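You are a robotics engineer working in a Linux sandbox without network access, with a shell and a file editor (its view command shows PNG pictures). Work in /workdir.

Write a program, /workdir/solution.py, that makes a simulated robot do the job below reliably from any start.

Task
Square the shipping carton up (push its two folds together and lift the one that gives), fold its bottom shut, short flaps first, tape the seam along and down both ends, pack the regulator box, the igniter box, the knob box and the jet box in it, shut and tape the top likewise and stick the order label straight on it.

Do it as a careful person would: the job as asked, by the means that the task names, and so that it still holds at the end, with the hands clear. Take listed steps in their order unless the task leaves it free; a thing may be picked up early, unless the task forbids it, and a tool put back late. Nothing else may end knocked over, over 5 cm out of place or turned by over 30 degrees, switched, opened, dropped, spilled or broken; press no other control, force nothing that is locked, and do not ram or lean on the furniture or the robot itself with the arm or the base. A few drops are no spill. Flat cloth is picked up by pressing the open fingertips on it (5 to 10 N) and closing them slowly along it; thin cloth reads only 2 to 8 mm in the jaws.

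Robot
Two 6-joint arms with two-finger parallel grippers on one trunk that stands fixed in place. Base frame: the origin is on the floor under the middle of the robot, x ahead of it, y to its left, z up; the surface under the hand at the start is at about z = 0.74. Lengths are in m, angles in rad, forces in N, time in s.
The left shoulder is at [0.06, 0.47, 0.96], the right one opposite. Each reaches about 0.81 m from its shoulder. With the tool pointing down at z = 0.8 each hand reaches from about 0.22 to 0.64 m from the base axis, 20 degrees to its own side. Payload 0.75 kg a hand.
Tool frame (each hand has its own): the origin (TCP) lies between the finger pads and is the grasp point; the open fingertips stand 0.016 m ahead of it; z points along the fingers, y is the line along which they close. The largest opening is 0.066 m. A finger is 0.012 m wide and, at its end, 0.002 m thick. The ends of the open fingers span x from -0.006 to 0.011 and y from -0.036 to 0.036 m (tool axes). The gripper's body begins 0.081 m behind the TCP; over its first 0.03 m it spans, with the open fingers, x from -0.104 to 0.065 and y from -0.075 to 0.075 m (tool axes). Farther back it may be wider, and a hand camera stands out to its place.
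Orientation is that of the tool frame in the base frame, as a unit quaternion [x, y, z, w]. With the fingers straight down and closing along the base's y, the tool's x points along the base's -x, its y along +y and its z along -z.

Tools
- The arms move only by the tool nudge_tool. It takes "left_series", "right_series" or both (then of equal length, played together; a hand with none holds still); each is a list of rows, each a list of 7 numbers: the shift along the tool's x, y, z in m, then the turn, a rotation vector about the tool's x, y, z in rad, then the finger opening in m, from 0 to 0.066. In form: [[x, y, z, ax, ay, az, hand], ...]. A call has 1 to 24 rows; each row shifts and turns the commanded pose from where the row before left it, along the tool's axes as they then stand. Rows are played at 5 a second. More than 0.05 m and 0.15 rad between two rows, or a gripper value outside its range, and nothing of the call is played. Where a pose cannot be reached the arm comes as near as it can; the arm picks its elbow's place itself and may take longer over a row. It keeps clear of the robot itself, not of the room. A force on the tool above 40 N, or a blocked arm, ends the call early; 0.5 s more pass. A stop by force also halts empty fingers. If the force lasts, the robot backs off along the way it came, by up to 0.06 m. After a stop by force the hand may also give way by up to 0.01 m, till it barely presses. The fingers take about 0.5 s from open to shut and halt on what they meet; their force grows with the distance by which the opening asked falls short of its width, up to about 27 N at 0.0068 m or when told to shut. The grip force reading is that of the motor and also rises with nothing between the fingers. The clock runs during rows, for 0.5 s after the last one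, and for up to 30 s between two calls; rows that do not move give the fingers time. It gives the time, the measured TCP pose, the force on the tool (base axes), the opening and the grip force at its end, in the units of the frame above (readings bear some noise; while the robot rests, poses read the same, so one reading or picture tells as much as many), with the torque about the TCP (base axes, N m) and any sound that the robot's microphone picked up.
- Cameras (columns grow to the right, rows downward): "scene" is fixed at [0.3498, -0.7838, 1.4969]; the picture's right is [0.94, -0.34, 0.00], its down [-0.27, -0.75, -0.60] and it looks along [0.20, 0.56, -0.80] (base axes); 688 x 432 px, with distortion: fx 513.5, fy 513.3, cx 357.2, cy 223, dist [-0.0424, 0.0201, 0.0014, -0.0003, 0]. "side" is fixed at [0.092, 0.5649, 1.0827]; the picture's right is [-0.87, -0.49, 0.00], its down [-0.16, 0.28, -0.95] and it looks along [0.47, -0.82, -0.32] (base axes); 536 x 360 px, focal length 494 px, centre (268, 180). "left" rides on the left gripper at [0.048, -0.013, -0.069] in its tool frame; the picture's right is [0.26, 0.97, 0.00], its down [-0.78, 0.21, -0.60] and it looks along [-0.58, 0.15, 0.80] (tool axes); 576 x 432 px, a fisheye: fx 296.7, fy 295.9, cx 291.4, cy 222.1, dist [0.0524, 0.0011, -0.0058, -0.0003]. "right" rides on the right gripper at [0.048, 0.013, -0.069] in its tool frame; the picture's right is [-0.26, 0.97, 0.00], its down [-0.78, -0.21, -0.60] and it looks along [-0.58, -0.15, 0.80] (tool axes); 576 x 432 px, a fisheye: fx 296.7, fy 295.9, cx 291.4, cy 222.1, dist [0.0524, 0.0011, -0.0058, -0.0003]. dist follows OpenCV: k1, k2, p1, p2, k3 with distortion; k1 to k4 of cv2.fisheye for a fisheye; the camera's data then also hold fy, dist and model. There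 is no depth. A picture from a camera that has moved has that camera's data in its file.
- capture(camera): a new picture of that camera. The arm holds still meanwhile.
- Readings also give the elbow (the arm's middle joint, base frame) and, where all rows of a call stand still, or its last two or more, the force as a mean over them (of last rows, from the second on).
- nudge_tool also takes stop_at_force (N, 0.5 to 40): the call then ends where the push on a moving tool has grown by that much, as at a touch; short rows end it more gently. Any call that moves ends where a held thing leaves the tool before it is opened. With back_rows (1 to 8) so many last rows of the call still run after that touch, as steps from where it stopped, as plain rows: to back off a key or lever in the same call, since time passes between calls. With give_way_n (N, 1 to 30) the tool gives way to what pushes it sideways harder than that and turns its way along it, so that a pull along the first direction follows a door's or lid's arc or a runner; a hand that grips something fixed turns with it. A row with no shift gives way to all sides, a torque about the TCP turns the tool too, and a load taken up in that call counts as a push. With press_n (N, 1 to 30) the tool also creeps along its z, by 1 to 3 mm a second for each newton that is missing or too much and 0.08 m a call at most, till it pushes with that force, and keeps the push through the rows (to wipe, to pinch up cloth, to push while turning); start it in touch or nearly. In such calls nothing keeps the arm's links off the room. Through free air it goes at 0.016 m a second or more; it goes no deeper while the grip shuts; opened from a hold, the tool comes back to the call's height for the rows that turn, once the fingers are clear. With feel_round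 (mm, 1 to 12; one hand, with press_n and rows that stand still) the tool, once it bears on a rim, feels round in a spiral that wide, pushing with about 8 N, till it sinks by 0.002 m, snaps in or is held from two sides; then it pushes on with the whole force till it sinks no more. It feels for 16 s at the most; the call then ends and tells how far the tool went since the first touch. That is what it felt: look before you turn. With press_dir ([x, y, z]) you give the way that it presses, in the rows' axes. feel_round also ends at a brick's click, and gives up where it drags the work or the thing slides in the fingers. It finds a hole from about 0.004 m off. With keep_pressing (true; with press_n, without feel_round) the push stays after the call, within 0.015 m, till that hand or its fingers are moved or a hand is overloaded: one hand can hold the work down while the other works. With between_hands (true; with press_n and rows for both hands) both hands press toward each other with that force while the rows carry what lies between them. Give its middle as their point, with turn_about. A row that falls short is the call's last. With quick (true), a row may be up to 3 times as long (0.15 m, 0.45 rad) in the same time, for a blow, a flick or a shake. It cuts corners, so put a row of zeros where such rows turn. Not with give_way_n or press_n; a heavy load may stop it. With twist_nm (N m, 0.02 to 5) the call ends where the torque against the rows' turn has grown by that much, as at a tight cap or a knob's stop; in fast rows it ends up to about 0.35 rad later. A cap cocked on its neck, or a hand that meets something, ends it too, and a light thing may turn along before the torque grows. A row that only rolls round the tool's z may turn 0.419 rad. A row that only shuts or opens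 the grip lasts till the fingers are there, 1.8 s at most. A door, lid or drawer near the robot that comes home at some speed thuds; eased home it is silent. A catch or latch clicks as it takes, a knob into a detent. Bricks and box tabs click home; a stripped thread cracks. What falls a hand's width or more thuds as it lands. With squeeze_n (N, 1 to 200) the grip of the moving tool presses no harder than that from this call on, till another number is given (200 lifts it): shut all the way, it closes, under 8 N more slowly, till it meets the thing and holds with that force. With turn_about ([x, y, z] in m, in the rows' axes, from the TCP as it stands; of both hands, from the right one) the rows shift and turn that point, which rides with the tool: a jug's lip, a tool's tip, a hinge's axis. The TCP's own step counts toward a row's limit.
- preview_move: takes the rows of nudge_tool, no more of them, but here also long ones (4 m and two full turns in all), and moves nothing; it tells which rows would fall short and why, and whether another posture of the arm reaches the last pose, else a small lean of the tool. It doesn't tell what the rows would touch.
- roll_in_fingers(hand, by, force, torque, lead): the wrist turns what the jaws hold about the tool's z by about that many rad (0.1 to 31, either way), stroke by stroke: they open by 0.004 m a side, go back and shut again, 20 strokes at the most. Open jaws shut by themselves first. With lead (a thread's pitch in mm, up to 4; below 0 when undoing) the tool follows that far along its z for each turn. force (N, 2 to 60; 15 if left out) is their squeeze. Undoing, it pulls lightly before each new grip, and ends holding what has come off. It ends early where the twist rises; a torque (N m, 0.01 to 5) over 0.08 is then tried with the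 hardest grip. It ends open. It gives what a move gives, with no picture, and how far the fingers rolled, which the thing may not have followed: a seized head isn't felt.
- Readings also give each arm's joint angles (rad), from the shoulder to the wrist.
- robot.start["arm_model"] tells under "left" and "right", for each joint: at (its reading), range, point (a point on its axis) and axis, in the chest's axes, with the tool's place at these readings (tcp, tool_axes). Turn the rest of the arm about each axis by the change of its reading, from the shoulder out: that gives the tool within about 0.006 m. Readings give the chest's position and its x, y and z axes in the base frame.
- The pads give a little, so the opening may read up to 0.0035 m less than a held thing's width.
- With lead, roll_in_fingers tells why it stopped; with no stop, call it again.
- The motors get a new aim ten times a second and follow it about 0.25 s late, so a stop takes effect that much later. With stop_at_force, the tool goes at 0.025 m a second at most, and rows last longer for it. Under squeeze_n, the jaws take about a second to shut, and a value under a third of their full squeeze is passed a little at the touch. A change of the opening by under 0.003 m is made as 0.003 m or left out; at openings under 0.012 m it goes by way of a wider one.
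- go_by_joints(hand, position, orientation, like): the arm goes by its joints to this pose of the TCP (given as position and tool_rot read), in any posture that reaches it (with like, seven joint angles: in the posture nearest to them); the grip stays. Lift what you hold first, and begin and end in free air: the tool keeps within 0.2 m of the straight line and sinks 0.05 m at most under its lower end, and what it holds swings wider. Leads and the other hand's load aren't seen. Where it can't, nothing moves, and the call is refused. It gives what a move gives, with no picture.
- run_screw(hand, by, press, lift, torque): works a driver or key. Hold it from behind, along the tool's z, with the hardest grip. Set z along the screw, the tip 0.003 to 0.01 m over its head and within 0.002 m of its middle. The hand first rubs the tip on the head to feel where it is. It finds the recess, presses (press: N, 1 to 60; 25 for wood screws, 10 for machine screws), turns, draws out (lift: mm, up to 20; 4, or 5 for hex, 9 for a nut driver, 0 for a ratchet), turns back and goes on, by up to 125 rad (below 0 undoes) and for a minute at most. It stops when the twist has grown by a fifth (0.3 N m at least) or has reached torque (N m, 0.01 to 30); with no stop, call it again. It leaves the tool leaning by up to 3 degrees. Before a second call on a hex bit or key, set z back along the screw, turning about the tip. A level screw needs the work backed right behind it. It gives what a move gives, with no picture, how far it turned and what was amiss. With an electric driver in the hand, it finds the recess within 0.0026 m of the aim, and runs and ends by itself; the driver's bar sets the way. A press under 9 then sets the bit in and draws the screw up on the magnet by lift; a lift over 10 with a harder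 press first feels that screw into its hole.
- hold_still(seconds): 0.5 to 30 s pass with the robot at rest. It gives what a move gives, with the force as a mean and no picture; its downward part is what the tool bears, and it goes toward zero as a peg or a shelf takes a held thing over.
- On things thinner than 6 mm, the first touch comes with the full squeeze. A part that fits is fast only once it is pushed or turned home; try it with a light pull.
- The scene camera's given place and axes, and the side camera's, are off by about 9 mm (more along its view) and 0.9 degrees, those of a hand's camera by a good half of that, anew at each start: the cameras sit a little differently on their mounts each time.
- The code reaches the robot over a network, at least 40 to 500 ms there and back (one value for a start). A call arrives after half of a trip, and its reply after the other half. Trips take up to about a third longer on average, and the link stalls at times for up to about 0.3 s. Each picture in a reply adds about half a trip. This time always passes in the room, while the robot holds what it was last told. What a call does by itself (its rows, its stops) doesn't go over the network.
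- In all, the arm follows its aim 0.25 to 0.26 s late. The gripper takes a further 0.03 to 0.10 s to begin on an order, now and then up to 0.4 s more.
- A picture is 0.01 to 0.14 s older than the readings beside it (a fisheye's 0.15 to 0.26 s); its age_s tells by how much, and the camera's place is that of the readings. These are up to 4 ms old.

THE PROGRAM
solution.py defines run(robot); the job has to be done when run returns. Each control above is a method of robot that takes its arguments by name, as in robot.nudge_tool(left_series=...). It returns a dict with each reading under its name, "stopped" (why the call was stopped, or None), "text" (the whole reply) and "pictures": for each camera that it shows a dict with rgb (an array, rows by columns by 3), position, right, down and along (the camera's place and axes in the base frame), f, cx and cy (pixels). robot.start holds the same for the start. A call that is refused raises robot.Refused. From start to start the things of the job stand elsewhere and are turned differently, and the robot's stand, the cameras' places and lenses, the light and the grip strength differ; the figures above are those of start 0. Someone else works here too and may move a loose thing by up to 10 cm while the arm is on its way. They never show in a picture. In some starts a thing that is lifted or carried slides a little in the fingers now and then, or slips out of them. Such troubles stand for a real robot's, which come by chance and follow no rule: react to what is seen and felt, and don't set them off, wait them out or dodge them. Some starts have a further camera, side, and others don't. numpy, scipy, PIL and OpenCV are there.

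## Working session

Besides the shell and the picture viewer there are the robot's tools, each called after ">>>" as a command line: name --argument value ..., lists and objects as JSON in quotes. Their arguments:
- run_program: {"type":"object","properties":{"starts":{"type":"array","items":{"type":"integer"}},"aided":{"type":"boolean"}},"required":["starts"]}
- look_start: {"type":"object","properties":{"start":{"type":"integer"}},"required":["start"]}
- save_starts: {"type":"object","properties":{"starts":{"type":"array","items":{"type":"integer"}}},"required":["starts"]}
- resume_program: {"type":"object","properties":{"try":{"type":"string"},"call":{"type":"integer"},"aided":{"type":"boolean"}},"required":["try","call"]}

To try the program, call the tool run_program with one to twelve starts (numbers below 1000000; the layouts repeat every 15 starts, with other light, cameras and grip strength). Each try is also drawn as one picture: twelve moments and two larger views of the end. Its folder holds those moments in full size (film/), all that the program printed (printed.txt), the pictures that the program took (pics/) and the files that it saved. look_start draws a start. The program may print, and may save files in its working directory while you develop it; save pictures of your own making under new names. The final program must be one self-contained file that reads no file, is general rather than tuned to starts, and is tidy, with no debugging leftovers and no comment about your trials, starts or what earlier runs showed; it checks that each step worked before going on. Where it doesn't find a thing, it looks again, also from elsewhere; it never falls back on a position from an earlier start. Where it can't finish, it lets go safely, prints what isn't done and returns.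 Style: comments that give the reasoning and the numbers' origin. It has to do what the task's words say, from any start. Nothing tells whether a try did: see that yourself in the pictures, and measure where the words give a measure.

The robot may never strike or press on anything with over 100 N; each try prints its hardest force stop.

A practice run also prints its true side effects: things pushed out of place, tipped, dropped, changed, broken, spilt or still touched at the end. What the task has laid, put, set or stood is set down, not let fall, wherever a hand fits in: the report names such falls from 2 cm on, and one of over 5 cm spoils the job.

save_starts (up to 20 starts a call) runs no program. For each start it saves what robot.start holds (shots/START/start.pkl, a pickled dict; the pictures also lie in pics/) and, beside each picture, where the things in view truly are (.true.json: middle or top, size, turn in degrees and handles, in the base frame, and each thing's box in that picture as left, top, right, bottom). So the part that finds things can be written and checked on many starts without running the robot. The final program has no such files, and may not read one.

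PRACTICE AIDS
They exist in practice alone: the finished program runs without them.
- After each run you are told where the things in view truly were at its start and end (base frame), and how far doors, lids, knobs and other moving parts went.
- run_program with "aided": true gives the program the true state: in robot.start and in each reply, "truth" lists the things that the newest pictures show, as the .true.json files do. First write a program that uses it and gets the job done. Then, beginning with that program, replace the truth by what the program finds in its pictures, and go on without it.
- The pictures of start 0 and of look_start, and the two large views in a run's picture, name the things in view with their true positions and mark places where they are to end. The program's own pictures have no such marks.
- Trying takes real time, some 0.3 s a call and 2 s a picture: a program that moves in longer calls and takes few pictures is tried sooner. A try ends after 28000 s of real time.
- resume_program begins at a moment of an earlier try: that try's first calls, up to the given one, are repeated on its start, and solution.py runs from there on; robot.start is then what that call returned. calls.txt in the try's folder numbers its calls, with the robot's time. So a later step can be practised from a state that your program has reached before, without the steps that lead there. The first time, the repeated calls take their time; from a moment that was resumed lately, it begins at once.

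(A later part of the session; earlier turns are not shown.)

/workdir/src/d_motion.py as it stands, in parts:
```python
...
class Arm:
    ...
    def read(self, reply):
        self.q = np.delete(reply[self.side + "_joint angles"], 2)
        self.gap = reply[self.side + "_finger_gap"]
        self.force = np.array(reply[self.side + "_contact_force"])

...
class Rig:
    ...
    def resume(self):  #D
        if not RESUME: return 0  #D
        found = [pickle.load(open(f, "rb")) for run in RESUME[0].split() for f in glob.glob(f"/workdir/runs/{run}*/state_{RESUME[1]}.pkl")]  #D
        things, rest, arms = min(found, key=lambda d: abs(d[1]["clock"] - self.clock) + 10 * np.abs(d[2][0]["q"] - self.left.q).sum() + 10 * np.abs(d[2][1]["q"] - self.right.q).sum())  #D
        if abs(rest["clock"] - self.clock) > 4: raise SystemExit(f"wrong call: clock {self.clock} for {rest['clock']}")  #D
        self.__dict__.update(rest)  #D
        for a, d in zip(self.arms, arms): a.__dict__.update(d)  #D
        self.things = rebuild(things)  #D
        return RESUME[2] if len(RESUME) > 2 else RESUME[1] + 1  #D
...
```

```bash
cd /workdir && cat src/h_tape.py src/i_boxes.py src/j_label.py src/y_run.py; cat dev/mk2.py; cat dev/lg
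```

```text
# ------------------------------------------------------------------- taping
# The right hand takes the gun's handle close to the head, at a slant that keeps the hand off the roll.

GUN_GRIP = np.array([-0.04, -0.016, -0.004]), frame([sin(35), 0, -cos(35)], -Y)
SWING_SPOT = np.array([0.43, -0.52, 0])   # where the hand turns the gun round, clear of the carton


def roller_pose(carton, along, up, lean):
    """The hand's pose with the gun's roller at a place on the seam, the gun hanging head down and leaning forward."""
    a, b = -Z * cos(lean) - carton.t * sin(lean), Z * sin(lean) - carton.t * cos(lean)
    G = np.column_stack([a, b, np.cross(a, b)])
    return carton.at(along, 0, up) + G @ (GUN_GRIP[0] - ROLLER), G @ GUN_GRIP[1]


def gun_way(gun, carton):
    """From the gun at rest to the gun hanging ready. It is stood on its head (193 mm from the grip) before
    it is lifted: held level, it would twist in the fingers."""
    def raised(place, pitch, course, up):
        return level(place, TABLE + 0.193 * sin(pitch) + 0.025 * cos(pitch) + up), turn(Z, course) @ turn(Y, pitch) @ GUN_GRIP[1]

    start, last = gun.centre + gun.axes @ GUN_GRIP[0], carton.pose[2] + 90
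    return ([raised(start + (SWING_SPOT - start) * s, 50 * s, gun.pose[2] + (30 - gun.pose[2]) * s, 0.008 * (s > 0))
             for s in np.linspace(0, 1, 11)],
            [raised(SWING_SPOT, np.interp(course, (110, last), (50, 90)), course, np.interp(course, (30, 50), (0.008, 0.06)))
             for course in np.linspace(30, last, 16)])


def fetch_gun(rig):
    arm, gun, carton = rig.right, rig.things["tape gun"], rig.things["carton"]
    sight(rig, arm, gun)
    lift, swing = gun_way(gun, carton)
    rig.approach(arm, [(0, [offset(lift[0], Z * 0.12)] + lift + swing + [roller_pose(carton, -0.17, -0.03, -30)], None)], 0.05)
    locate([rig.look(arm)], gun)
    lift, swing = gun_way(gun, carton)
    rig.go({arm: offset(lift[0], Z * 0.05)}, exact=True)
    rig.go({arm: lift[0]}, 0.01, exact=True)
    rig.grasp(arm, gun.name, 0.015, 0.036)
    rig.follow({arm: through(lift, 0.012, 0.06)}, [arm])
    rig.follow({arm: through(swing, 0.02, 0.1)})


def stow_gun(rig):
    arm = rig.right
    lift, swing = gun_way(rig.things["tape gun"], rig.things["carton"])
    rig.shift({arm: Z * 0.12 - rig.things["carton"].v * 0.05})
    rig.go({arm: (level(swing[-1][0], arm.aim[0][2]), swing[-1][1])}, 0.03)
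    rig.follow({arm: through([arm.aim] + swing[::-1], 0.02, 0.1)})
    rig.follow({arm: through(lift[::-1], 0.012, 0.06)}, [arm])
    rig.release(arm, 0.05)
    rig.go({arm: offset(arm.aim, Z * 0.08, 0.05)})


def run_tape(rig):
    """One stroke: up the far end wall, along the seam and down the near end wall, where the blade cuts.
    The left hand holds the flaps until the tape does, and then keeps the carton from sliding."""
    carton, (left, right) = rig.things["carton"], rig.arms

    def roll(*keys):
        rig.follow({right: through([right.aim] + [roller_pose(carton, *key) for key in keys], 0.006, 0.05)}, [right])
        rig.state(keys[-1])  #D

    def steady(across, up):
        away = carton.t * cos(63) + carton.v * sin(63)
        return tipped(carton.at(0, across, up), frame(-Z - away, left_of(away), Z))

    rig.go({right: roller_pose(carton, -0.19, -0.03, -30)})
    rig.go({right: roller_pose(carton, -0.16, -0.055, -30)}, exact=True)
    rig.shift({left: -Z * 0.012}, touching=[left])
    # The roller (12 mm in radius) is aimed 32 mm into the end walls and about 20 mm into the top.
    roll((-0.15, -0.055, -20), (-0.104, -0.055, -20))
    roll((-0.104, -0.008, -20))
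    roll((-0.114, 0.006, -20), (-0.118, 0.018, -16), (-0.119, 0.018, -8), (-0.119, -0.006, -8), (-0.07, -0.007, 0))
    rig.shift({left: Z * 0.065})
    left.grip = 0
    rig.go({left: steady(0.062, 0.02)}, exact=True)
    rig.go({left: steady(0.062, -0.026)}, 0.006, [left])
    roll((0.02, -0.009, 15), (0.11, -0.014, 48))
    rig.go({left: steady(0.012, -0.028)}, 0.01, [left])
    roll((0.134, -0.012, 50), (0.141, -0.01, 52), (0.106, -0.008, 52))
    roll((0.106, -0.05, 52))
    roll((0.14, -0.057, 45), (0.15, -0.057, 20), (0.16, -0.057, 8))
    roll((0.24, -0.057, 8))
    rig.shift({left: Z * 0.1 + carton.v * 0.05})


def tape_seam(rig):
    locate([rig.view(rig.right, rig.things["carton"].at(-0.24, -0.1, 0.24), rig.things["carton"].centre)], rig.things["carton"])
    fetch_gun(rig)
    rig.save("gun")  #D
    run_tape(rig)
    rig.rest(rig.left)
    stow_gun(rig)
    examine(rig, rig.things["carton"])


# ---------------------------------------------------------------- the boxes

# Two stacks on the seam's line, the lower box first: place along the seam, and the box below.
PACKING = {"regulator box": (-0.058, None), "igniter box": (-0.058, "regulator box"),
           "knob box": (0.022, None), "jet box": (0.022, "knob box")}


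def box_grip(box, quarter, tilt, slide=0.0):
    """A grip on a box's upper 20 mm, as a tool pose in the box's own axes. The hand leans by 'tilt' toward its bulky side."""
    a = heading(90 * quarter)
    point = Z * max(box.size[2] - 0.02, 0.01) + a * slide
    return tipped(point, frame(-Z * cos(tilt) - a * sin(tilt), left_of(a), a))


def box_grips(box):
    """All grips that the jaws are wide enough for, the plainest first."""
    grips = [(abs(tilt) / 60 + abs(slide) * 20, box_grip(box, quarter, tilt, slide))
             for quarter, tilt, slide in product(range(4), (0, 15, -15, 30, -30, 45, -45), (0, 0.022, -0.022))
             if box.size[1 - quarter % 2] < 0.06 and abs(slide) < box.size[quarter % 2] / 2 - 0.015]
    return [grip for _, grip in sorted(grips, key=lambda g: g[0])]


def holding(grip, pose, z=TABLE):
    """The hand's pose while it holds a box at a pose."""
    return level(pose, z) + turn(Z, pose[2]) @ grip[0], turn(Z, pose[2]) @ grip[1]


def way_to(grip, pose):
    """The hand's way down to a box on the table. It runs along the fingers, and so also under the label."""
    end = holding(grip, pose)
    return [offset(end, Z * 0.015, 0.085), offset(end, Z * 0.015), end]


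def usable(arm, way, faces, least=0.008):
    """Whether the open hand can follow a way, with its wrist bent forward, and keeps clear of some faces."""
    return arm.reaches(way) and min(clearance(hand_balls(pose, OPEN), faces) for pose in way) > least


def surroundings(rig, *skip):
    """Faces of all but the table top and the things to skip."""
    return rig.faces(*skip)[1:]


def packing_ways(rig, box, carton):
    """Grips for packing a box, each with the hand's way down into the carton, the roomiest first.
    The jaws shut across the seam, for the hand is narrow enough only that way."""
    along, below = PACKING[box.name]
    z = TABLE + 2 * CARD + (BOXES[below][1][2] if below else 0)
    found = []
    for half_turn, lean in product((0, 180), range(5, 31, 5)):
        grip = box_grip(box, 0, lean * cos(half_turn))
        end = holding(grip, [*carton.at(along)[:2], carton.pose[2] + half_turn], z)
        way = [offset(end, level(-0.2 * along * carton.t, 0.955 - z)), offset(end, Z * 0.03), end]
        if rig.left.reaches(way):
            room = min(clearance(hand_balls(pose, OPEN)[:len(BODY)], carton.faces()) for pose in through(way))
            found.append((room, grip, way))
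    found.sort(key=lambda entry: -entry[0])
    return [(grip, way) for room, grip, way in found if room > min(0.01, found[0][0] - 0.001)]


def take_box(rig, arm, box, grip):
    """Pick a box up. The last look, from just above it, takes out what the arm's calibration leaves."""
    rig.approach(arm, [(0, way_to(grip, box.pose), None)], OPEN)
    planned = box.pose.copy()
    if not locate([rig.look(arm)], box) or np.linalg.norm(box.pose[:2] - planned[:2]) > 0.02:
        raise Trouble(f"the {box.name} is not where it was")
    box.pose[2] = planned[2] + wrap(box.pose[2] - planned[2], box.symmetry)
    way = way_to(grip, box.pose)
    rig.go({arm: offset(way[1], back=0.025)}, exact=True)
    rig.follow({arm: through([arm.aim] + way[1:], 0.008)})
    width, ends = np.abs(grip[1][:, 1] @ box.size), (box.size[0] - box.size[1]) / 2
    rig.grasp(arm, box.name, width - 0.006, width + 0.004,
              [[*(grip[1].T @ ([x, 0, box.size[2] / 2] - grip[0])), 0.033] for x in (-ends, ends)])
    del rig.things[box.name]
    rig.follow({arm: through(way[::-1], 0.012)})


def put_box(rig, arm, box, way):
    """Set the held box down at the end of a way and withdraw along it."""
    rig.approach(arm, [(0, way, None)], 0)
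    rig.go({arm: way[0]}, exact=True)
    rig.go({arm: way[1]}, 0.012, exact=True)
    rig.go({arm: offset(way[2], -Z * 0.002)}, 0.004, [arm])
    rig.state(box.name)  #D
    rig.release(arm, arm.gap + 0.016)
    rig.follow({arm: through(way[::-1], 0.012)})


def packable(rig, box, pose, ways, faces, least=0.005):
    """Of the packing ways, one whose grip the left hand can take on a box at a pose: that pose
    (a box looks alike from several sides), the grip and the way. None if there is none."""
    for (grip, way), spin in product(ways, range(0, 360, box.symmetry)):
        if usable(rig.left, way_to(grip, pose + [0, 0, spin]), faces, least):
            return pose + [0, 0, spin], grip, way
    return None


def new_place(rig, arm, box, near, good):
    """A move (arm, box, grip, pose) to the free spot nearest to 'near' that is good(pose), or None."""
    faces = surroundings(rig, box)
    grips = [grip for grip in box_grips(box) if usable(arm, way_to(grip, box.pose), faces, 0.005)]
    spots = np.array(list(product(np.arange(rig.front + 0.03, 0.63, 0.015), np.arange(-0.03, rig.edge - 0.02, 0.015), range(0, 180, 30))))
    for pose in sorted(spots, key=lambda p: np.linalg.norm(p[:2] - near[:2])) if grips else ():
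        foot = box.rim(pose)[0, :, ::3].reshape(-1, 3)
        if (foot[:, 0].min() > rig.front + 0.005 and foot[:, 1].max() < rig.edge - 0.005
                and clearance(np.pad(foot + Z * 0.01, ((0, 0), (0, 1))), faces) > 0.016 and good(pose)):
            for grip, spin in product(grips, range(0, 360, box.symmetry)):
                if usable(arm, way_to(grip, pose + [0, 0, spin]), faces):
                    return arm, box, grip, pose + [0, 0, spin]
    return None


def move_box(rig, arm, box, grip, pose):
    log("park", box.name, arm.side, box.pose, "->", pose)  #D
    rig.rest(rig.other(arm))
    take_box(rig, arm, box, grip)
    put_box(rig, arm, box, way_to(grip, pose))
    box.pose, rig.things[box.name] = pose, box
    locate([rig.look(arm)], box)


def arrangement(rig, boxes, carton, keep_out):
    """Moves after which the boxes lie clear of some balls and can be packed in their order.
    Where the table is crowded, the nearest spots may lead to a dead end; then others are drawn by lot."""
    ways = {box: packing_ways(rig, box, carton) for box in boxes}
    start, lots = [box.pose for box in boxes], np.random.default_rng(0)

    def ready(box, pose, margin):
        if clearance(keep_out, box.faces(pose)) < margin:
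            return False
        faces = np.concatenate([surroundings(rig, rig.things["carton"], *boxes[:boxes.index(box) + 1]), carton.faces()])
        return all(packable(rig, box, pose + [0, 0, miss * margin], ways[box], faces, 0.005 + margin) for miss in (0, -600, 600))

    def moves(waiting, near):
        for box in waiting:
            yield new_place(rig, rig.left, box, near(box), lambda pose: ready(box, pose, 0.005))
        for box in waiting:   # What the left hand cannot get at, the right one passes over.
            faces = surroundings(rig, box)
            if not any(usable(rig.left, way_to(grip, box.pose), faces, 0.005) for grip in box_grips(box)):
                yield new_place(rig, rig.right, box, box.pose, lambda pose: usable(rig.left, way_to(box_grip(box, 0, 15), pose), faces, 0.015))
        for box in boxes:   # A box that is well placed may still be in another's way.
            if box not in waiting:
                yield new_place(rig, rig.left, box, near(box), lambda pose: np.linalg.norm((pose - box.pose)[:2]) > 0.06 and ready(box, pose, 0.005))

    for attempt in range(12):
        plan = []
        for _ in range(8):
            waiting = [box for box in (lots.permutation(boxes) if attempt else boxes) if not ready(box, box.pose, 0)]
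            move = waiting and next(filter(None, moves(waiting, lambda box: box.pose[:2] + lots.normal(0, 0.1 * (attempt > 0), 2))), None)
            if not move:
                break
            plan.append(move)
            move[1].pose = move[3]
        for box, pose in zip(boxes, start):
            box.pose = pose
        log("arrangement", attempt, len(plan), len(waiting))  #D
        if not waiting:
            return plan
    raise Trouble("the boxes cannot be laid ready")


def make_room(rig):
    """Move the boxes that lie where the carton or the hands will go."""
    place = squaring_place(rig)
    lean = squaring_lean(rig, place)
    rims = [flat_carton(pose).rim()[..., ::2, :] for pose in np.linspace(rig.things["carton"].pose, place, 4)]
    keep_out = np.vstack([[[*level(centre, TABLE + 0.02), 0.165] for centre in (PIVOT, station(rig))],
                          np.pad(np.reshape(rims, (-1, 3)), ((0, 0), (0, 1)), constant_values=0.015),
                          hand_balls(stop_pose(place, lean, 30, OPEN), OPEN) + [0, 0, 0, 0.012],
                          hand_balls(stop_pose(place, lean, 52, 0), 0) + [0, 0, 0, 0.012]])
    carton = Carton(True, station(rig), COURSE, 90, (-22, 0, -22, 0))
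    for move in arrangement(rig, [rig.things[name] for name in BOXES], carton, keep_out):
        move_box(rig, *move)


def pack(rig):
    arm, carton = rig.left, rig.things["carton"]
    for name in PACKING:
        box = rig.things[name]
        boxes = [rig.things[name] for name in PACKING if name in rig.things]
        for move in arrangement(rig, boxes, carton, np.array([[0, 0, 0, 0.0]])):
            move_box(rig, *move)
        rig.rest(rig.right)
        how = packable(rig, box, box.pose, packing_ways(rig, box, carton), surroundings(rig, box), 0.002)
        if not how:
            raise Trouble(f"the {name} cannot be packed from where it lies")
        box.pose, grip, way = how
        take_box(rig, arm, box, grip)
        put_box(rig, arm, box, way)
    examine(rig, carton)


# ---------------------------------------------------------------- the label

def label_pose(point, course, pitch, side):
    """The left fingertips at a point, one over the other, pointing along a heading and down by 'pitch'."""
    return tipped(point, frame(heading(course) * cos(pitch) - Z * sin(pitch), Z * side))


def stick_label(rig):
    """Pinch the end that sticks out of the feeder, and lay the label beside the seam, parallel to it."""
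    carton, label, (left, right) = rig.things["carton"], rig.things["label"], rig.arms
    sight(rig, left, label)
    target, u = carton.at(0, 0.044), -carton.t

    def taking(slant, side):
        a = label.axes[:, 0]
        end = label_pose(label.centre - a * (LABEL_HALF[0] - 0.016) - Z * 0.002, label.pose[2] + slant, 15, side)
        return [offset(end, Z * 0.08, 0.06), offset(end, -Z * 0.007, 0.05), end, offset(end, Z * 0.03 - a * 0.03), offset(end, Z * 0.13 - a * 0.06)]

    def laying(slant, side):
        # The label droops by 30 degrees, so its far end lands first; the hand then draws it out flat.
        return [label_pose(target - u * back + Z * up, bearing(u) + slant, 22, side)
                for up, back in ((0.11, 0.026), (0.05, 0.026), (0.025, 0.036), (0.008, 0.04))]

    def dab(along, across, up):
        return tipped(target + u * along + carton.v * across + Z * up, frame(-Z + carton.v * 0.5 - u * 0.15, u - carton.v * 0.6))

    options = []
    for slant, side in product((0, -15, 15, -30, -45, -60), (1, -1)):
        room = min(clearance(hand_balls(pose, 0.03)[:len(BODY)], rig.faces(label)) for pose in taking(slant, side))
        options.append((abs(slant) / 100 + 100 * max(0, 0.015 - room), taking(slant, side) + laying(slant, side), (slant, side)))
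    rig.approach(right, [(0, [dab(0.06, -0.05, 0.14), dab(0.04, 0, 0), dab(-0.05, 0, 0)], None)], 0)
    how = rig.approach(left, options, 0.03)
    log("label", how)  #D
    way = taking(*how)
    rig.go({left: way[1]}, exact=True)
    rig.go({left: way[2]}, 0.008, exact=True)
    rig.jaws({left: 0})
    rig.follow({left: through(way[2:], 0.006)})
    way = laying(*how)
    rig.go({left: way[0]}, exact=True)
    rig.go({left: way[1]}, 0.01, exact=True)
    rig.follow({left: through(way[1:], 0.005)}, [left])
    rig.go({right: dab(0.04, 0, 0.03)}, exact=True)
    rig.go({right: dab(0.04, 0, -0.015)}, 0.005, [right])
    rig.jaws({left: 0.008})
    away = -heading(bearing(u) + how[0])
    rig.follow({left: through([left.aim] + [offset(left.aim, away * far + Z * up) for far, up in ((0.02, 0), (0.06, 0.01), (0.12, 0.08))], 0.005)})
    for along, across in product((0.04, 0, -0.042), (-0.022, 0.022)):
        rig.follow({right: through([right.aim, offset(right.aim, Z * 0.03), dab(along, across, 0.015), dab(along, across, -0.015)], 0.008)}, [right])
    rig.shift({right: Z * 0.1})
    rig.state()  #D
    rig.rest(*rig.arms)


# ------------------------------------------------------------------ the job

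def shut_bottom(rig):
    fold_short_flaps(rig, 120)
    crease_short_flaps(rig)
    examine(rig, rig.things["carton"])


def open_top(rig):
    splay_long_flaps(rig)
    examine(rig, rig.things["carton"])


def shut_top(rig):
    fold_short_flaps(rig, 100)


STEPS = [survey, make_room, square_up, stand_up, carry, shut_bottom, fold_long_flaps, tape_seam, turn_over, carry,
         open_top, pack, shut_top, fold_long_flaps, tape_seam, stick_label]


def run(robot):
    rig = Rig(robot)
    first = rig.resume()  #D
    for i, step in enumerate(STEPS):
        if not first <= i <= LAST: continue  #D
        log("STEP", i, step.__name__)  #D
        try:
            step(rig)
        except Trouble as trouble:
            print(f"Not done from '{step.__name__}' on: {trouble}")
            log("TROUBLE", trouble)  #D
            return
        rig.save(i)  #D
RESUME, LAST = None, 99  #D
"""kinematic dry run of the whole job on the true layouts"""
import sys,json,glob,os,time,numpy as np
sys.path.insert(0,'/workdir/dev'); from mock import Mock
os.chdir('/tmp'); EDGE={0:(0.305,0.265),1:(0.255,0.465),4:(0.305,0.4),8:(0.305,0.4),11:(0.255,0.265),13:(0.255,0.265)}
if os.path.exists('/workdir/dev/edges.json'): EDGE={int(k):v for k,v in json.load(open('/workdir/dev/edges.json')).items()}
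def layout(n): return __import__('pickle').load(open('/workdir/dev/truths.pk','rb'))[n]
def dry(n,last=99,verb=''):
    g={}; exec(compile(open('/workdir/solution.py').read(),'solution.py','exec'),g); T=layout(n); g['Shot']=lambda *a:None; out=[]
    def log(*a):
        s=' '.join(map(str,a)); out.append(s)
        if verb and __import__('re').search(verb,s): print('  ',s[:150])
    g['log']=log; g['Rig'].keep=g['Rig'].save=lambda *a:None
    def survey(rig):
        for e in g['wanted']():
            t=e[0]; k={'label':'order label','tape gun':'red tape gun'}.get(t.name,t.name); v=T[k]
            t.pose=np.array([*v['centre'][:2],g['wrap'](v['yaw']+(90 if 'box' in k or 'label' in k else 0),180 if 'label' in k else 360)]); rig.things[t.name]=t
        rig.front,rig.edge=EDGE.get(n,(0.255,0.35)); rig.rest(*rig.arms)
    g['STEPS'][0]=survey; g['locate']=lambda *a,**k:True; g['LAST']=last
    def grasp(s,arm,name,a,b,load=()): s.jaws({arm:0}); arm.gap=(a+b)/2; arm.load=list(load)
    g['Rig'].grasp=grasp
    if os.environ.get('NOBOX'): g['STEPS'][1]=lambda rig:[rig.things.pop(n) for n in g['BOXES']]; g['STEPS'][g['STEPS'].index(g['pack'])]=lambda rig:rig.rest(rig.right)
    c0=g['Rig'].choose
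    def choose(s,arm,options):
        options=list(options)
        try: return c0(s,arm,options)
        except g['Trouble']:
            for o in options[:1]:
                q=None
                for p in g['through'](o[1],0.05,0.2):
                    c=g['inverse'](arm.side,p); q=None if not c else c[0] if q is None else g['nearest'](arm.side,p,q)
                    if os.environ.get('WHY'): print('     ',p[0],round(np.linalg.norm(p[0]-p[1][:,2]*g['HAND']-g['SHOULDER'][arm.side]),3),q if q is None else q.round(2))
            raise
    g['Rig'].choose=choose
    exec(open('/workdir/dev/mkhook.py').read(),g) if os.path.exists('/workdir/dev/mkhook.py') else 0
    m=Mock(g); c=time.time(); g['run'](m); print('layout',n,'clock',round(m.t),'cpu',round(time.time()-c),'tight:',[l.split(']')[-1].strip() for l in out if l.startswith('travel') and float(l.split()[-1])<-0.002])
if __name__=='__main__':
    for n in eval(sys.argv[1]): dry(n,int(sys.argv[2]),sys.argv[3] if len(sys.argv)>3 else '')
#!/usr/bin/env python3
import sys,glob,re,os
d=os.environ.get('RUN') and glob.glob('/workdir/runs/'+os.environ['RUN']+'*')[0] or sorted(glob.glob('/workdir/runs/*'))[-1]
calls=[(int(l.split()[0]),float(l.split()[1]),l.split()[3]) for l in open(d+'/calls.txt') if re.match(r'\d+ [\d.]+ s',l)]
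for l in open(d+'/log.txt'):
    m=re.match(r'SAVED (\S+) clock ([\d.]+)',l)
    if m: l=f"SAVED {m[1]} {os.path.basename(d)} call {min((c for c in calls if c[2]!='capture'),key=lambda c:abs(c[1]-float(m[2])))[0]}"
    l=re.sub(r' +',' ',l.rstrip()).replace('[ ','[').replace(' ]',']').replace('. ',' ').replace('.]',']').replace('-0 ','0 ').replace('-0]','0]')
    if re.search(sys.argv[1] if len(sys.argv)>1 else '.',l): print(l[:int(sys.argv[2]) if len(sys.argv)>2 else 200])
```

```bash
cd /workdir && ls runs | tail -22; for r in 063_start3 063_start8; do RUN=$r dev/lg 'SAVED|TROUBLE|STEP'; done; RUN=063_start3 dev/lg . 150 | tail -40
```

```text
061_start5
061_start6
061_start7
062_start10
062_start11
062_start12
062_start13
062_start14
062_start8
062_start9
063_start12
063_start13
063_start3
063_start8
064_start0
064_start12
064_start13
064_start3
065_start3
066_start3
067_start3
068_start3
STEP 0 survey
SAVED 0 063_start3 call 47
STEP 1 make_room
SAVED 1 063_start3 call 94
STEP 2 square_up
SAVED 2 063_start3 call 122
STEP 3 stand_up
SAVED 3 063_start3 call 142
STEP 4 carry
SAVED 4 063_start3 call 157
STEP 5 shut_bottom
TROUBLE stopped in row 4 (left hand): the held thing left the tool; the commanded pose is now the measured one
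STEP 0 survey
SAVED 0 063_start8 call 47
STEP 1 make_room
SAVED 1 063_start8 call 125
STEP 2 square_up
SAVED 2 063_start8 call 148
STEP 3 stand_up
SAVED 3 063_start8 call 168
STEP 4 carry
SAVED 4 063_start8 call 182
STEP 5 shut_bottom
TROUBLE stopped in row 3 (left hand): the held thing left the tool; the commanded pose is now the measured one
STEP 5 shut_bottom
travel left [1.2 0.1 1.5 -0.2 1.1 2.1] [0 0 0] 0.012
311 l [0.271 0.042 1.066] miss [-1 0 -6] [1 0 0] F [-1 2 -1] g 40.0
travel right [0.5 0.6 0.8 0.7 1.5 -0.2] [0 0 0] 0.01
313 r [0.501 -0.106 1.071] miss [0 -2 0] [0 0 0] F [-13 -5 -5] g 40.0
315 l [0.271 0.042 1.012] miss [0 1 0] [0 0 0] F [1 -1 3] g 40.0
315 r [0.504 -0.103 1.014] miss [2 1 2] [0 -1 0] F [-4 -2 -1] g 40.0
316 l [0.271 0.042 1.01] miss [-1 0 -1] [0 0 0] F [0 1 2] g 40.0
316 r [0.503 -0.103 1.013] miss [1 1 2] [0 0 0] F [2 2 0] g 40.0
320 l [0.317 -0.003 0.993] miss [-4 -2 3] [0 0 -1] F [-6 8 1] g 40.3
320 r [0.459 -0.065 0.992] miss [4 -5 3] [0 0 0] F [-6 -8 2] g 40.0
 >> 50 [0.334, -0.09, 0.876] -41.0 90 lbf=48 lw=90 rbf=36 rw=90
325 l [0.318 0.002 0.934] miss [6 -4 8] [-1 -1 0] F [-1 3 2] g 39.0
325 r [0.453 -0.057 0.923] miss [-11 9 -2] [1 1 1] F [5 9 2] g 39.0
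 >> 120 [0.334, -0.089, 0.876] -41.0 90 lbf=110 lw=88 rbf=123 rw=88
329 l [0.317 0.001 0.995] miss [0 -1 1] [-1 0 0] F [3 -5 0] g 40.0
329 r [0.456 -0.06 0.99] miss [-1 3 -4] [0 0 0] F [5 3 -2] g 40.0
 >> 45 [0.334, -0.09, 0.876] -41.0 90 lbf=58 lw=88 rbf=78 rw=88
331 l [0.317 0 1.047] miss [-1 -2 3] [-1 0 0] F [0 -1 -4] g 40.0
331 r [0.455 -0.063 1.038] miss [-1 0 -6] [0 1 0] F [-1 0 -4] g 40.0
travel left [1.1 0.5 0.9 0 1.6 1.9] [0 0 0] 0.026
333 l [0.304 0.026 1.046] miss [2 1 -2] [0 0 0] F [-7 8 -4] g 64.0
travel right [0.7 0.6 0.8 0.2 1.6 -0.1] [0 0 0] 0.029
334 r [0.453 -0.11 1.048] miss [-1 -1 1] [0 0 0] F [11 9 4] g 64.0
336 l [0.301 0.026 0.988] miss [-1 0 0] [0 0 0] F [6 -9 3] g 64.0
336 r [0.456 -0.107 0.99] miss [0 1 3] [0 0 0] F [-3 -3 0] g 64.0
337 l [0.301 0.025 0.986] miss [-1 0 -2] [0 0 0] F [-3 6 -2] g 64.0
337 r [0.455 -0.108 0.986] miss [0 -1 -1] [0 0 0] F [2 2 4] g 64.0
341 l [0.305 0.025 0.916] miss [4 0 9] [0 -1 0] F [-1 -4 17] g 64.0
341 r [0.457 -0.103 0.913] miss [2 4 6] [1 -1 0] F [7 6 13] g 64.0
 >> 0.064 [0.336, -0.087, 0.876] -41.0 90 lbf=109 lw=88 rbf=114 rw=88
342 l [0.3 0.03 0.917] miss [4 -2 11] [-1 -1 0] F [6 -10 5] g 45.4
342 r [0.458 -0.105 0.914] miss [-5 9 8] [1 0 1] F [-8 -2 3] g 45.4
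 >> 0.045 [0.341, -0.091, 0.876] -41.0 90 lbf=116 lw=90 rbf=118 rw=90
344 l [0.293 0.034 0.915] miss [4 -2 10] [-1 -1 0] F [7 -11 3] g 30.7
344 r [0.463 -0.109 0.915] miss [-5 9 9] [1 0 1] F [-6 1 7] g 30.7
 >> 0.03 [0.338, -0.089, 0.876] -41.0 90 lbf=129 lw=87 rbf=131 rw=87
345 l [0.29 0.037 0.916] miss [4 -4 10] [-1 -2 -1] F [0 -1 1] g 18.6 stopped in row 4 (left hand): the held thing left the tool; the commanded pose is
345 r [0.468 -0.113 0.913] miss [-5 9 8] [1 0 0] F [0 1 3] g 21.1 stopped in row 4 (left hand): the held thing left the tool; the commanded pose is no
TROUBLE stopped in row 4 (left hand): the held thing left the tool; the commanded pose is now the measured one
```

```bash
cd /workdir && dev/cfg "('063',4)" 7 && echo ok
```

```text
ok
```

>>> resume_program --try "063_start3" --call 157 --aided true

```text
start 3: the program ran to its end; ended at 343 s after 15 calls; force stops 0; side effects: spares right is still touched; spares left is still touched; spares left bottom is still touched; spares right bottom is still touched; spares back bottom is still touched; picture: runs/069_start3/film.png
truly, at the start (base frame, m): shipping carton middle [0.454, -0.134, 0.742], turned -90.0 degrees; regulator box middle [0.306, 0.097, 0.759], turned -164.0 degrees; shipping carton inside top [0.409, -0.134, 0.828], turned -90.0 degrees; igniter box middle [0.399, 0.242, 0.755], turned -28.0 degrees; knob box middle [0.455, 0.037, 0.759], turned 141.0 degrees; jet box middle [0.523, 0.246, 0.753], turned -146.0 degrees; order label middle [0.574, 0.142, 0.815], turned -90.0 degrees; shipping carton front bottom flap middle [0.36, -0.134, 0.742], turned to 0.0 degrees (shut 90.0, open 0.0); shipping carton left bottom flap middle [0.364, -0.098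, 0.749], turned to 0.0 degrees (shut 90.0, open 0.0); shipping carton back bottom flap middle [0.36, -0.303, 0.752], turned to 0.0 degrees (shut 90.0, open 0.0); shipping carton left wall middle [0.454, -0.098, 0.749], turned to 2.0 degrees (shut 90.0, open 0.0); shipping carton back wall middle [0.454, -0.303, 0.752], turned to 178.0 degrees (shut 90.0, open 0.0); shipping carton right bottom flap middle [0.364, -0.339, 0.745], turned to -0.0 degrees (shut 90.0, open 0.0); shipping carton right wall middle [0.454, -0.339, 0.745], turned to 2.0 degrees (shut 90.0, open 0.0); shipping carton front top flap middle [0.548, -0.134, 0.742], turned to 0.0 degrees (shut 90.0, open 0.0); shipping carton left top flap middle [0.544, -0.098, 0.749], turned to 0.0 degrees (shut 90.0, open 0.0)
truly, at the end (base frame, m): shipping carton middle [0.34, -0.093, 0.876], turned -41.0 degrees; regulator box middle [0.308, 0.165, 0.759], turned -180.0 degrees; shipping carton inside top [0.397, -0.027, 0.921], turned -41.0 degrees; igniter box middle [0.397, 0.243, 0.755], turned -89.0 degrees; knob box middle [0.46, 0.167, 0.759], turned 121.0 degrees; jet box middle [0.523, 0.246, 0.753], turned -146.0 degrees; order label middle [0.574, 0.142, 0.815], turned -90.0 degrees; shipping carton right bottom flap middle [0.463, -0.083, 0.9], turned to 121.8 degrees (shut 90.0, open 0.0); shipping carton left bottom flap middle [0.333, 0.027, 0.9], turned to 122.8 degrees (shut 90.0, open 0.0); shipping carton left wall middle [0.306, 0.052, 0.876], turned to 88.9 degrees (shut 90.0, open 0.0); shipping carton right wall middle [0.49, -0.108, 0.876], turned to 88.9 degrees (shut 90.0, open 0.0); shipping carton left top flap middle [0.305, 0.052, 0.787], turned to -1.1 degrees (shut 90.0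, open 0.0); shipping carton right top flap middle [0.489, -0.107, 0.787], turned to 1.0 degrees (shut 90.0, open 0.0); shipping carton front bottom flap middle [0.339, -0.094, 0.97], turned to -1.4 degrees (shut 90.0, open 0.0); shipping carton back wall middle [0.456, 0.037, 0.876], turned to 91.1 degrees (shut 90.0, open 0.0); shipping carton back bottom flap middle [0.457, 0.038, 0.97], turned to -2.1 degrees (shut 90.0, open 0.0)
truly, parts that move: shipping carton front bottom flap turns from 90 (shut) to 0 (open) degrees: 0 at the start, -2.4 to 0.4 on the way, -1.4 at the end; shipping carton left bottom flap turns from 90 (shut) to 0 (open) degrees: 0 at the start, 0 to 122.8 on the way, 122.8 at the end; shipping carton back bottom flap turns from 90 (shut) to 0 (open) degrees: 0 at the start, -3.4 to 1.1 on the way, -2.1 at the end; shipping carton left wall turns from 90 (shut) to 0 (open) degrees: 2 at the start, 2 to 135 on the way, 88.9 at the end; shipping carton back wall turns from 90 (shut) to 0 (open) degrees: 178 at the start, 45 to 178 on the way, 91.1 at the end; shipping carton right bottom flap turns from 90 (shut) to 0 (open) degrees: -0 at the start, -0 to 121.8 on the way, 121.8 at the end; shipping carton right wall turns from 90 (shut) to 0 (open) degrees: 2 at the start, 2 to 135 on the way, 88.9 at the end; shipping carton front top flap turns from 90 (shut) to 0 (open) degrees: 0 at the start, 0 to 1.3 on the way, 1.1 at the end
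Not done from 'shut_bottom' on: stopped in row 4 (left hand): the held thing left the tool; the commanded pose is now the measured one
```

```bash
cd /workdir && dev/lg . 150 | tail -n +28
```

```text
338 r [0.455 -0.108 0.985] miss [0 0 -2] [0 0 0] F [13 10 3] g 64.0
342 l [0.301 0.022 0.912] miss [0 -3 5] [0 0 0] F [0 -2 7] g 64.0
342 r [0.455 -0.106 0.911] miss [-1 2 4] [0 -1 0] F [2 1 7] g 64.0
 >> 0.064 [0.337, -0.091, 0.876] -41.0 90 bbf=-2 lbf=113 lw=88 rbf=116 rw=88
343 l [0.299 0.026 0.911] miss [4 -6 5] [-1 -1 0] F [-1 0 2] g 44.2 stopped in row 4 (left hand): the held thing left the tool; the commanded pose is 
343 r [0.457 -0.108 0.911] miss [-6 5 4] [0 0 0] F [4 4 3] g 45.8 stopped in row 4 (left hand): the held thing left the tool; the commanded pose is no
stopped in row 4 (left hand): the held thing left the tool; the commanded pose is now the measured one [array([1.06, 0.49, 1.36, 0.02, 1.16, 1.93]), a
TROUBLE stopped in row 4 (left hand): the held thing left the tool; the commanded pose is now the measured one
```

```bash
cd /workdir && python3 - <<'E'
import re
p='src/d_motion.py'; s=open(p).read()
s=s.replace("        for a, d in zip(self.arms, arms): a.__dict__.update(d)  #D\n","        for a, d in zip(self.arms, arms): a.__dict__.update(d); a.load = a.load if a.grip == 0 and a.gap > 0.002 else None  #D\n")
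open(p,'w').write(s)
E
dev/cfg "('063',4)" 7
```

```text
(no output)
```

>>> resume_program --try "063_start3" --call 157 --aided true

```text
start 3: the program ran to its end; ended at 473 s after 68 calls; force stops 1, the hardest at 40 N; side effects: spares back bottom is still touched; sp gun is still touched; picture: runs/070_start3/film.png
truly, at the start (base frame, m): shipping carton middle [0.454, -0.134, 0.742], turned -90.0 degrees; regulator box middle [0.306, 0.097, 0.759], turned -164.0 degrees; shipping carton inside top [0.409, -0.134, 0.828], turned -90.0 degrees; igniter box middle [0.399, 0.242, 0.755], turned -28.0 degrees; knob box middle [0.455, 0.037, 0.759], turned 141.0 degrees; jet box middle [0.523, 0.246, 0.753], turned -146.0 degrees; order label middle [0.574, 0.142, 0.815], turned -90.0 degrees; shipping carton front bottom flap middle [0.36, -0.134, 0.742], turned to 0.0 degrees (shut 90.0, open 0.0); shipping carton left bottom flap middle [0.364, -0.098, 0.749], turned to 0.0 degrees (shut 90.0, open 0.0); shipping carton back bottom flap middle [0.36, -0.303, 0.752], turned to 0.0 degrees (shut 90.0, open 0.0); shipping carton left wall middle [0.454, -0.098, 0.749], turned to 2.0 degrees (shut 90.0, open 0.0); shipping carton back wall middle [0.454, -0.303, 0.752], turned to 178.0 degrees (shut 90.0, open 0.0); shipping carton right bottom flap middle [0.364, -0.339, 0.745], turned to -0.0 degrees (shut 90.0, open 0.0); shipping carton right wall middle [0.454, -0.339, 0.745], turned to 2.0 degrees (shut 90.0, open 0.0); shipping carton front top flap middle [0.548, -0.134, 0.742], turned to 0.0 degrees (shut 90.0, open 0.0); shipping carton left top flap middle [0.544, -0.098, 0.749], turned to 0.0 degrees (shut 90.0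, open 0.0)
truly, at the end (base frame, m): shipping carton middle [0.344, -0.091, 0.876], turned -41.0 degrees; regulator box middle [0.308, 0.165, 0.759], turned -180.0 degrees; shipping carton inside top [0.401, -0.025, 0.921], turned -41.0 degrees; igniter box middle [0.397, 0.243, 0.755], turned -89.0 degrees; knob box middle [0.46, 0.167, 0.759], turned 121.0 degrees; jet box middle [0.523, 0.246, 0.753], turned -146.0 degrees; order label middle [0.574, 0.142, 0.815], turned -90.0 degrees; shipping carton back bottom flap middle [0.431, 0.007, 0.927], turned to 90.3 degrees (shut 90.0, open 0.0); shipping carton front bottom flap middle [0.372, -0.058, 0.927], turned to 90.3 degrees (shut 90.0, open 0.0); red tape gun middle [0.239, 0.119, 0.983], turned -44.0 degrees; shipping carton left bottom flap middle [0.342, 0.025, 0.923], turned to 90.0 degrees (shut 90.0, open 0.0); shipping carton right bottom flap middle [0.462, -0.076, 0.923], turned to 90.0 degrees (shut 90.0, open 0.0); shipping carton back wall middle [0.459, 0.04, 0.876], turned to 90.9 degrees (shut 90.0, open 0.0); shipping carton left wall middle [0.309, 0.054, 0.876], turned to 89.1 degrees (shut 90.0, open 0.0); shipping carton right wall middle [0.494, -0.105, 0.876], turned to 89.1 degrees (shut 90.0, open 0.0); shipping carton back top flap middle [0.459, 0.039, 0.783], turned to 0.9 degrees (shut 90.0, open 0.0)
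truly, parts that move: shipping carton front bottom flap turns from 90 (shut) to 0 (open) degrees: 0 at the start, -1.2 to 90.3 on the way, 90.3 at the end; shipping carton left bottom flap turns from 90 (shut) to 0 (open) degrees: 0 at the start, 0 to 155.7 on the way, 90 at the end; shipping carton back bottom flap turns from 90 (shut) to 0 (open) degrees: 0 at the start, -1.5 to 90.3 on the way, 90.3 at the end; shipping carton left wall turns from 90 (shut) to 0 (open) degrees: 2 at the start, 2 to 90.8 on the way, 89.1 at the end; shipping carton back wall turns from 90 (shut) to 0 (open) degrees: 178 at the start, 89.2 to 178 on the way, 90.9 at the end; shipping carton right bottom flap turns from 90 (shut) to 0 (open) degrees: -0 at the start, -0 to 155.8 on the way, 90 at the end; shipping carton right wall turns from 90 (shut) to 0 (open) degrees: 2 at the start, 2 to 90.8 on the way, 89.1 at the end; shipping carton front top flap turns from 90 (shut) to 0 (open) degrees: 0 at the start, -1.7 to 1.1 on the way, -0.5 at the end
Not done from 'tape_seam' on: stopped in row 15 (right hand): the force on the tool passed its limit at 40 N (the readings are from after the stop); the commanded pose is now the measured one
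```

```bash
cd /workdir && dev/lg . 150 | tail -n +32
```

```text
344 l [0.3 0.029 0.917] miss [5 -2 11] [-1 -1 0] F [7 -10 4] g 45.4
344 r [0.46 -0.107 0.913] miss [-3 6 7] [1 0 0] F [-10 -4 0] g 45.4
 >> 0.045 [0.345, -0.094, 0.876] -40.0 90 lbf=117 lw=91 rbf=119 rw=91
345 l [0.295 0.032 0.917] miss [6 -4 12] [-1 -1 0] F [1 -2 2] g 30.1 stopped in row 4 (right hand): the held thing left the tool; the commanded pose i
345 r [0.464 -0.111 0.913] miss [-4 8 7] [1 -1 1] F [1 1 2] g 29.4 stopped in row 4 (right hand): the held thing left the tool; the commanded pose is 
stopped in row 4 (right hand): the held thing left the tool; the commanded pose is now the measured one [array([1.06, 0.45, 1.41, 0.02, 1.14, 1.93]), 
346 l [0.295 0.033 0.916] miss [6 -3 10] [-1 -2 -1] F [5 -8 16] g 30.1
346 r [0.464 -0.111 0.913] miss [-4 7 7] [1 0 1] F [0 5 4] g 29.8
 >> 0.03 [0.343, -0.092, 0.876] -40.0 90 lbf=129 lw=90 rbf=133 rw=90
347 l [0.291 0.037 0.917] miss [5 -4 12] [-2 -2 -1] F [8 -13 4] g 18.9
347 r [0.467 -0.116 0.912] miss [-5 6 6] [1 0 1] F [-13 -3 0] g 20.5
 >> 0.02 [0.343, -0.093, 0.876] -41.0 90 lbf=145 lw=91 rbf=146 rw=91
349 l [0.288 0.039 0.916] miss [5 -3 11] [-2 -1 -1] F [1 -2 1] g 13.1 stopped in row 3 (right hand): the held thing left the tool; the commanded pose 
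349 r [0.468 -0.116 0.912] miss [-6 8 6] [1 0 1] F [1 2 4] g 15.4 stopped in row 3 (right hand): the held thing left the tool; the commanded pose is n
stopped in row 3 (right hand): the held thing left the tool; the commanded pose is now the measured one [array([1.07, 0.42, 1.47, 0.02, 1.1 , 1.92]), 
349 l [0.288 0.039 0.916] miss [0 0 0] [0 0 0] F [1 -2 1] g 13.1 stopped in row 3 (right hand): the held thing left the tool; the commanded pose is no
349 r [0.468 -0.116 0.912] miss [0 0 0] [0 0 0] F [1 2 4] g 15.4 stopped in row 3 (right hand): the held thing left the tool; the commanded pose is no
 >> 0.014 [0.341, -0.091, 0.876] -41.0 90 lbf=156 lw=90 rbf=156 rw=90
350 l [0.301 0.024 0.91] miss [-1 -1 2] [0 0 0] F [-5 7 1] g 63.7
350 r [0.458 -0.109 0.911] miss [2 -1 4] [0 -1 0] F [10 8 2] g 63.7
 >> 0.064 [0.341, -0.091, 0.876] -41.0 90 lbf=117 lw=90 rbf=118 rw=90
355 l [0.303 0.026 1.032] miss [0 0 0] [0 0 0] F [-5 8 -4] g 63.7
355 r [0.455 -0.112 1.04] miss [1 -3 7] [0 -1 0] F [8 6 3] g 63.7
 >> 0.064 [0.34, -0.091, 0.876] -41.0 90 lbf=85 lw=89 rbf=87 rw=89
travel left [0.7 0 1.5 0.4 1.3 -0.4] [0 0 0] 0.012
360 l [0.323 0.152 1.09] miss [0 2 1] [0 0 0] F [5 -5 2] g 63.7
shot 29 left [0.69 -0.02 1.56 0.42 1.31 -0.38]
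travel right [0.5 -0.1 1.7 0.5 1.4 -0.4] [0 0 0] 0.011
363 r [0.325 -0.213 1.09] miss [1 -2 0] [0 0 0] F [6 4 4] g 63.7
shot 30 right [0.53 -0.13 1.68 0.48 1.36 -0.42]
 locate carton [0.8 304] [0.389 -0.026 138.542 90.161 -2.237 87 0 87.087] moved [-0.067 3.229 -0.536]
 >> truth [0.34, -0.091, 0.876] -41.0 90 lbf=85 lw=89 rbf=87 rw=89
SAVED 5 070_start3 call 183
STEP 6 fold_long_flaps
travel left [0.8 0.1 1.6 0.3 0.6 -0.1] [0 0 0] 0.01
366 l [0.413 0.063 1.061] miss [-2 1 -3] [0 0 0] F [1 -1 2] g 39.7
travel right [0.5 0.3 1.3 0.9 1.5 -1.8] [0 0 0] 0.011
370 r [0.362 -0.115 1.064] miss [-1 0 0] [0 0 0] F [-8 -5 -4] g 39.7
371 l [0.415 0.06 1.004] miss [0 -2 -1] [0 0 0] F [0 -2 3] g 39.7
371 r [0.362 -0.113 1.006] miss [0 1 1] [0 0 0] F [1 0 2] g 39.7
374 l [0.387 0.026 0.998] miss [10 6 7] [0 -1 1] F [3 5 6] g 40.3
374 r [0.398 -0.075 0.995] miss [-2 -2 4] [0 0 0] F [-10 -9 3] g 40.3
 >> 40 [0.345, -0.091, 0.876] -41.0 90 bbf=34 btf=2 fbf=38 lbf=87 lw=89 rbf=87 rw=89
378 l [0.378 0.012 0.948] miss [7 -1 15] [-1 -2 0] F [2 -2 10] g 39.4
378 r [0.405 -0.06 0.948] miss [-1 5 15] [2 1 -1] F [6 0 18] g 39.7
 >> 98 [0.347, -0.088, 0.876] -41.0 90 bbf=90 btf=4 fbf=90 ftf=-2 lbf=90 lw=89 rbf=90 rw=89
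380 l [0.365 0.001 0.949] miss [4 -3 14] [-1 -2 0] F [-1 5 6] g 65.9
381 l [0.366 -0.005 0.946] miss [3 -4 15] [-1 -1 0] F [-2 5 8] g 65.9
383 r [0.437 -0.112 1.015] miss [-1 0 -3] [0 0 0] F [-1 0 -4] g 39.7
386 l [0.418 -0.052 0.945] miss [5 -4 22] [-1 -2 0] F [-2 2 9] g 65.9
 >> [0.346, -0.089, 0.876] -41.0 90 bbf=90 fbf=90 lbf=90 lw=89 rbf=90 rw=89
SAVED 6 070_start3 call 193
STEP 7 tape_seam
travel right [0.3 0.5 0.9 0.8 2 -0.2] [0 0 0] 0.035
390 r [0.44 -0.235 1.108] miss [1 -1 0] [0 0 0] F [2 2 -4] g 65.6
shot 31 right [0.25 0.52 0.85 0.84 2.03 -0.16]
 locate carton [0.48 58] [0.389 -0.026 138.542 90.161 90 90 90 90] moved [0 0 0]
travel right [-0.3 0.2 1.6 0.1 1.6 -0.1] [0 0 0] 0.129
394 r [0.412 -0.557 1.003] miss [-4 1 -3] [1 0 0] F [7 -1 2] g 65.6
shot 32 right [-0.32 0.15 1.58 0.14 1.57 -0.08]
 locate tape gun [0.94 96] [0.469 -0.558 10.354] moved [0.78 -0.463 -0.205]
travel right [-0.5 0 2.3 1 0.4 1.8] [0 0 0] 0.044
401 r [0.434 -0.579 0.887] miss [1 2 2] [1 0 0] F [5 -4 -3] g 49.6
shot 33 right [-0.49 0.04 2.28 0.97 0.44 1.75]
 locate tape gun [0.63 90] [0.469 -0.56 10.427] moved [-0.205 -1.538 0.073]
404 r [0.432 -0.584 0.815] miss [-1 -1 0] [-1 0 0] F [0 0 2] g 49.6
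406 r [0.434 -0.583 0.766] miss [2 0 1] [0 0 0] F [-4 2 3] g 49.6
jaws [('r', 21.8)]
412 r [0.428 -0.52 0.91] miss [-2 0 -2] [0 0 0] F [-6 0 -5] g 21.8
423 r [0.427 -0.521 0.99] miss [-3 -1 -3] [0 1 0] F [-4 3 -4] g 21.8
SAVED gun 070_start3 call 208
427 r [0.622 -0.227 1.031] miss [-2 2 -7] [-2 0 1] F [-10 -2 -6] g 21.8
429 r [0.603 -0.209 1.009] miss [2 0 -4] [0 0 0] F [11 2 -4] g 21.8
430 r [0.602 -0.21 1.013] miss [0 0 0] [0 0 0] F [11 1 -4] g 21.8
430 l [0.42 -0.055 0.944] miss [7 -7 34] [-3 -2 -1] F [2 -4 19] g 65.9
434 r [0.547 -0.165 1.038] miss [7 -10 6] [-2 -3 0] F [14 -2 -3] g 22.1
 >> (-0.104, -0.055, -20) [0.346, -0.089, 0.876] -41.0 90 bbf=90 fbf=90 lbf=90 lw=89 rbf=90 rw=89
 heard: rip
437 r [0.545 -0.163 1.08] miss [5 -9 0] [-2 -3 1] F [4 -4 -9] g 22.4
 >> (-0.104, -0.008, -20) [0.345, -0.09, 0.876] -41.0 90 bbf=90 fbf=90 lbf=90 lw=89 rbf=90 rw=89
 heard: rip, rip, rip
 heard: rip
445 r [0.467 -0.094 1.123] miss [-3 -2 20] [1 -1 -1] F [6 3 4] g 21.8
 >> (-0.07, -0.007, 0) [0.344, -0.091, 0.876] -41.0 90 bbf=90 fbf=90 lbf=90 lw=89 rbf=90 rw=89
446 l [0.419 -0.045 0.981] miss [6 3 5] [0 0 1] F [1 2 -4] g 65.9
450 l [0.433 0.031 0.956] miss [1 -1 -4] [0 0 0] F [-7 4 -1] g 0.0
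451 l [0.432 0.032 0.961] miss [0 1 1] [0 1 0] F [8 -6 -1] g 0.0
454 l [0.435 0.025 0.944] miss [3 -7 30] [-3 -1 0] F [5 -2 22] g 0.0
 heard: rip, rip, rip, rip
 heard: rip, rip, rip
 heard: rip
467 r [0.225 0.126 1.074] miss [0 3 13] [-1 -3 0] F [0 -13 0] g 22.1
 >> (0.11, -0.014, 48) [0.344, -0.091, 0.876] -41.0 90 bbf=90 fbf=90 lbf=90 lw=89 rbf=90 rw=89
469 l [0.401 -0.011 0.945] miss [1 -5 33] [-3 -2 0] F [5 -4 12] g 0.0
 heard: rip
473 r [0.199 0.148 0.996] miss [-22 20 -63] [-4 1 0] F [1 -10 -6] g 22.1 stopped in row 15 (right hand): the force on the tool passed its limit at 40 
stopped in row 15 (right hand): the force on the tool passed its limit at 40 N (the readings are from after the stop); the commanded pose is now the m
TROUBLE stopped in row 15 (right hand): the force on the tool passed its limit at 40 N (the readings are from after the stop); the commanded pose is n
```

View /workdir/runs/070_start3/film.png

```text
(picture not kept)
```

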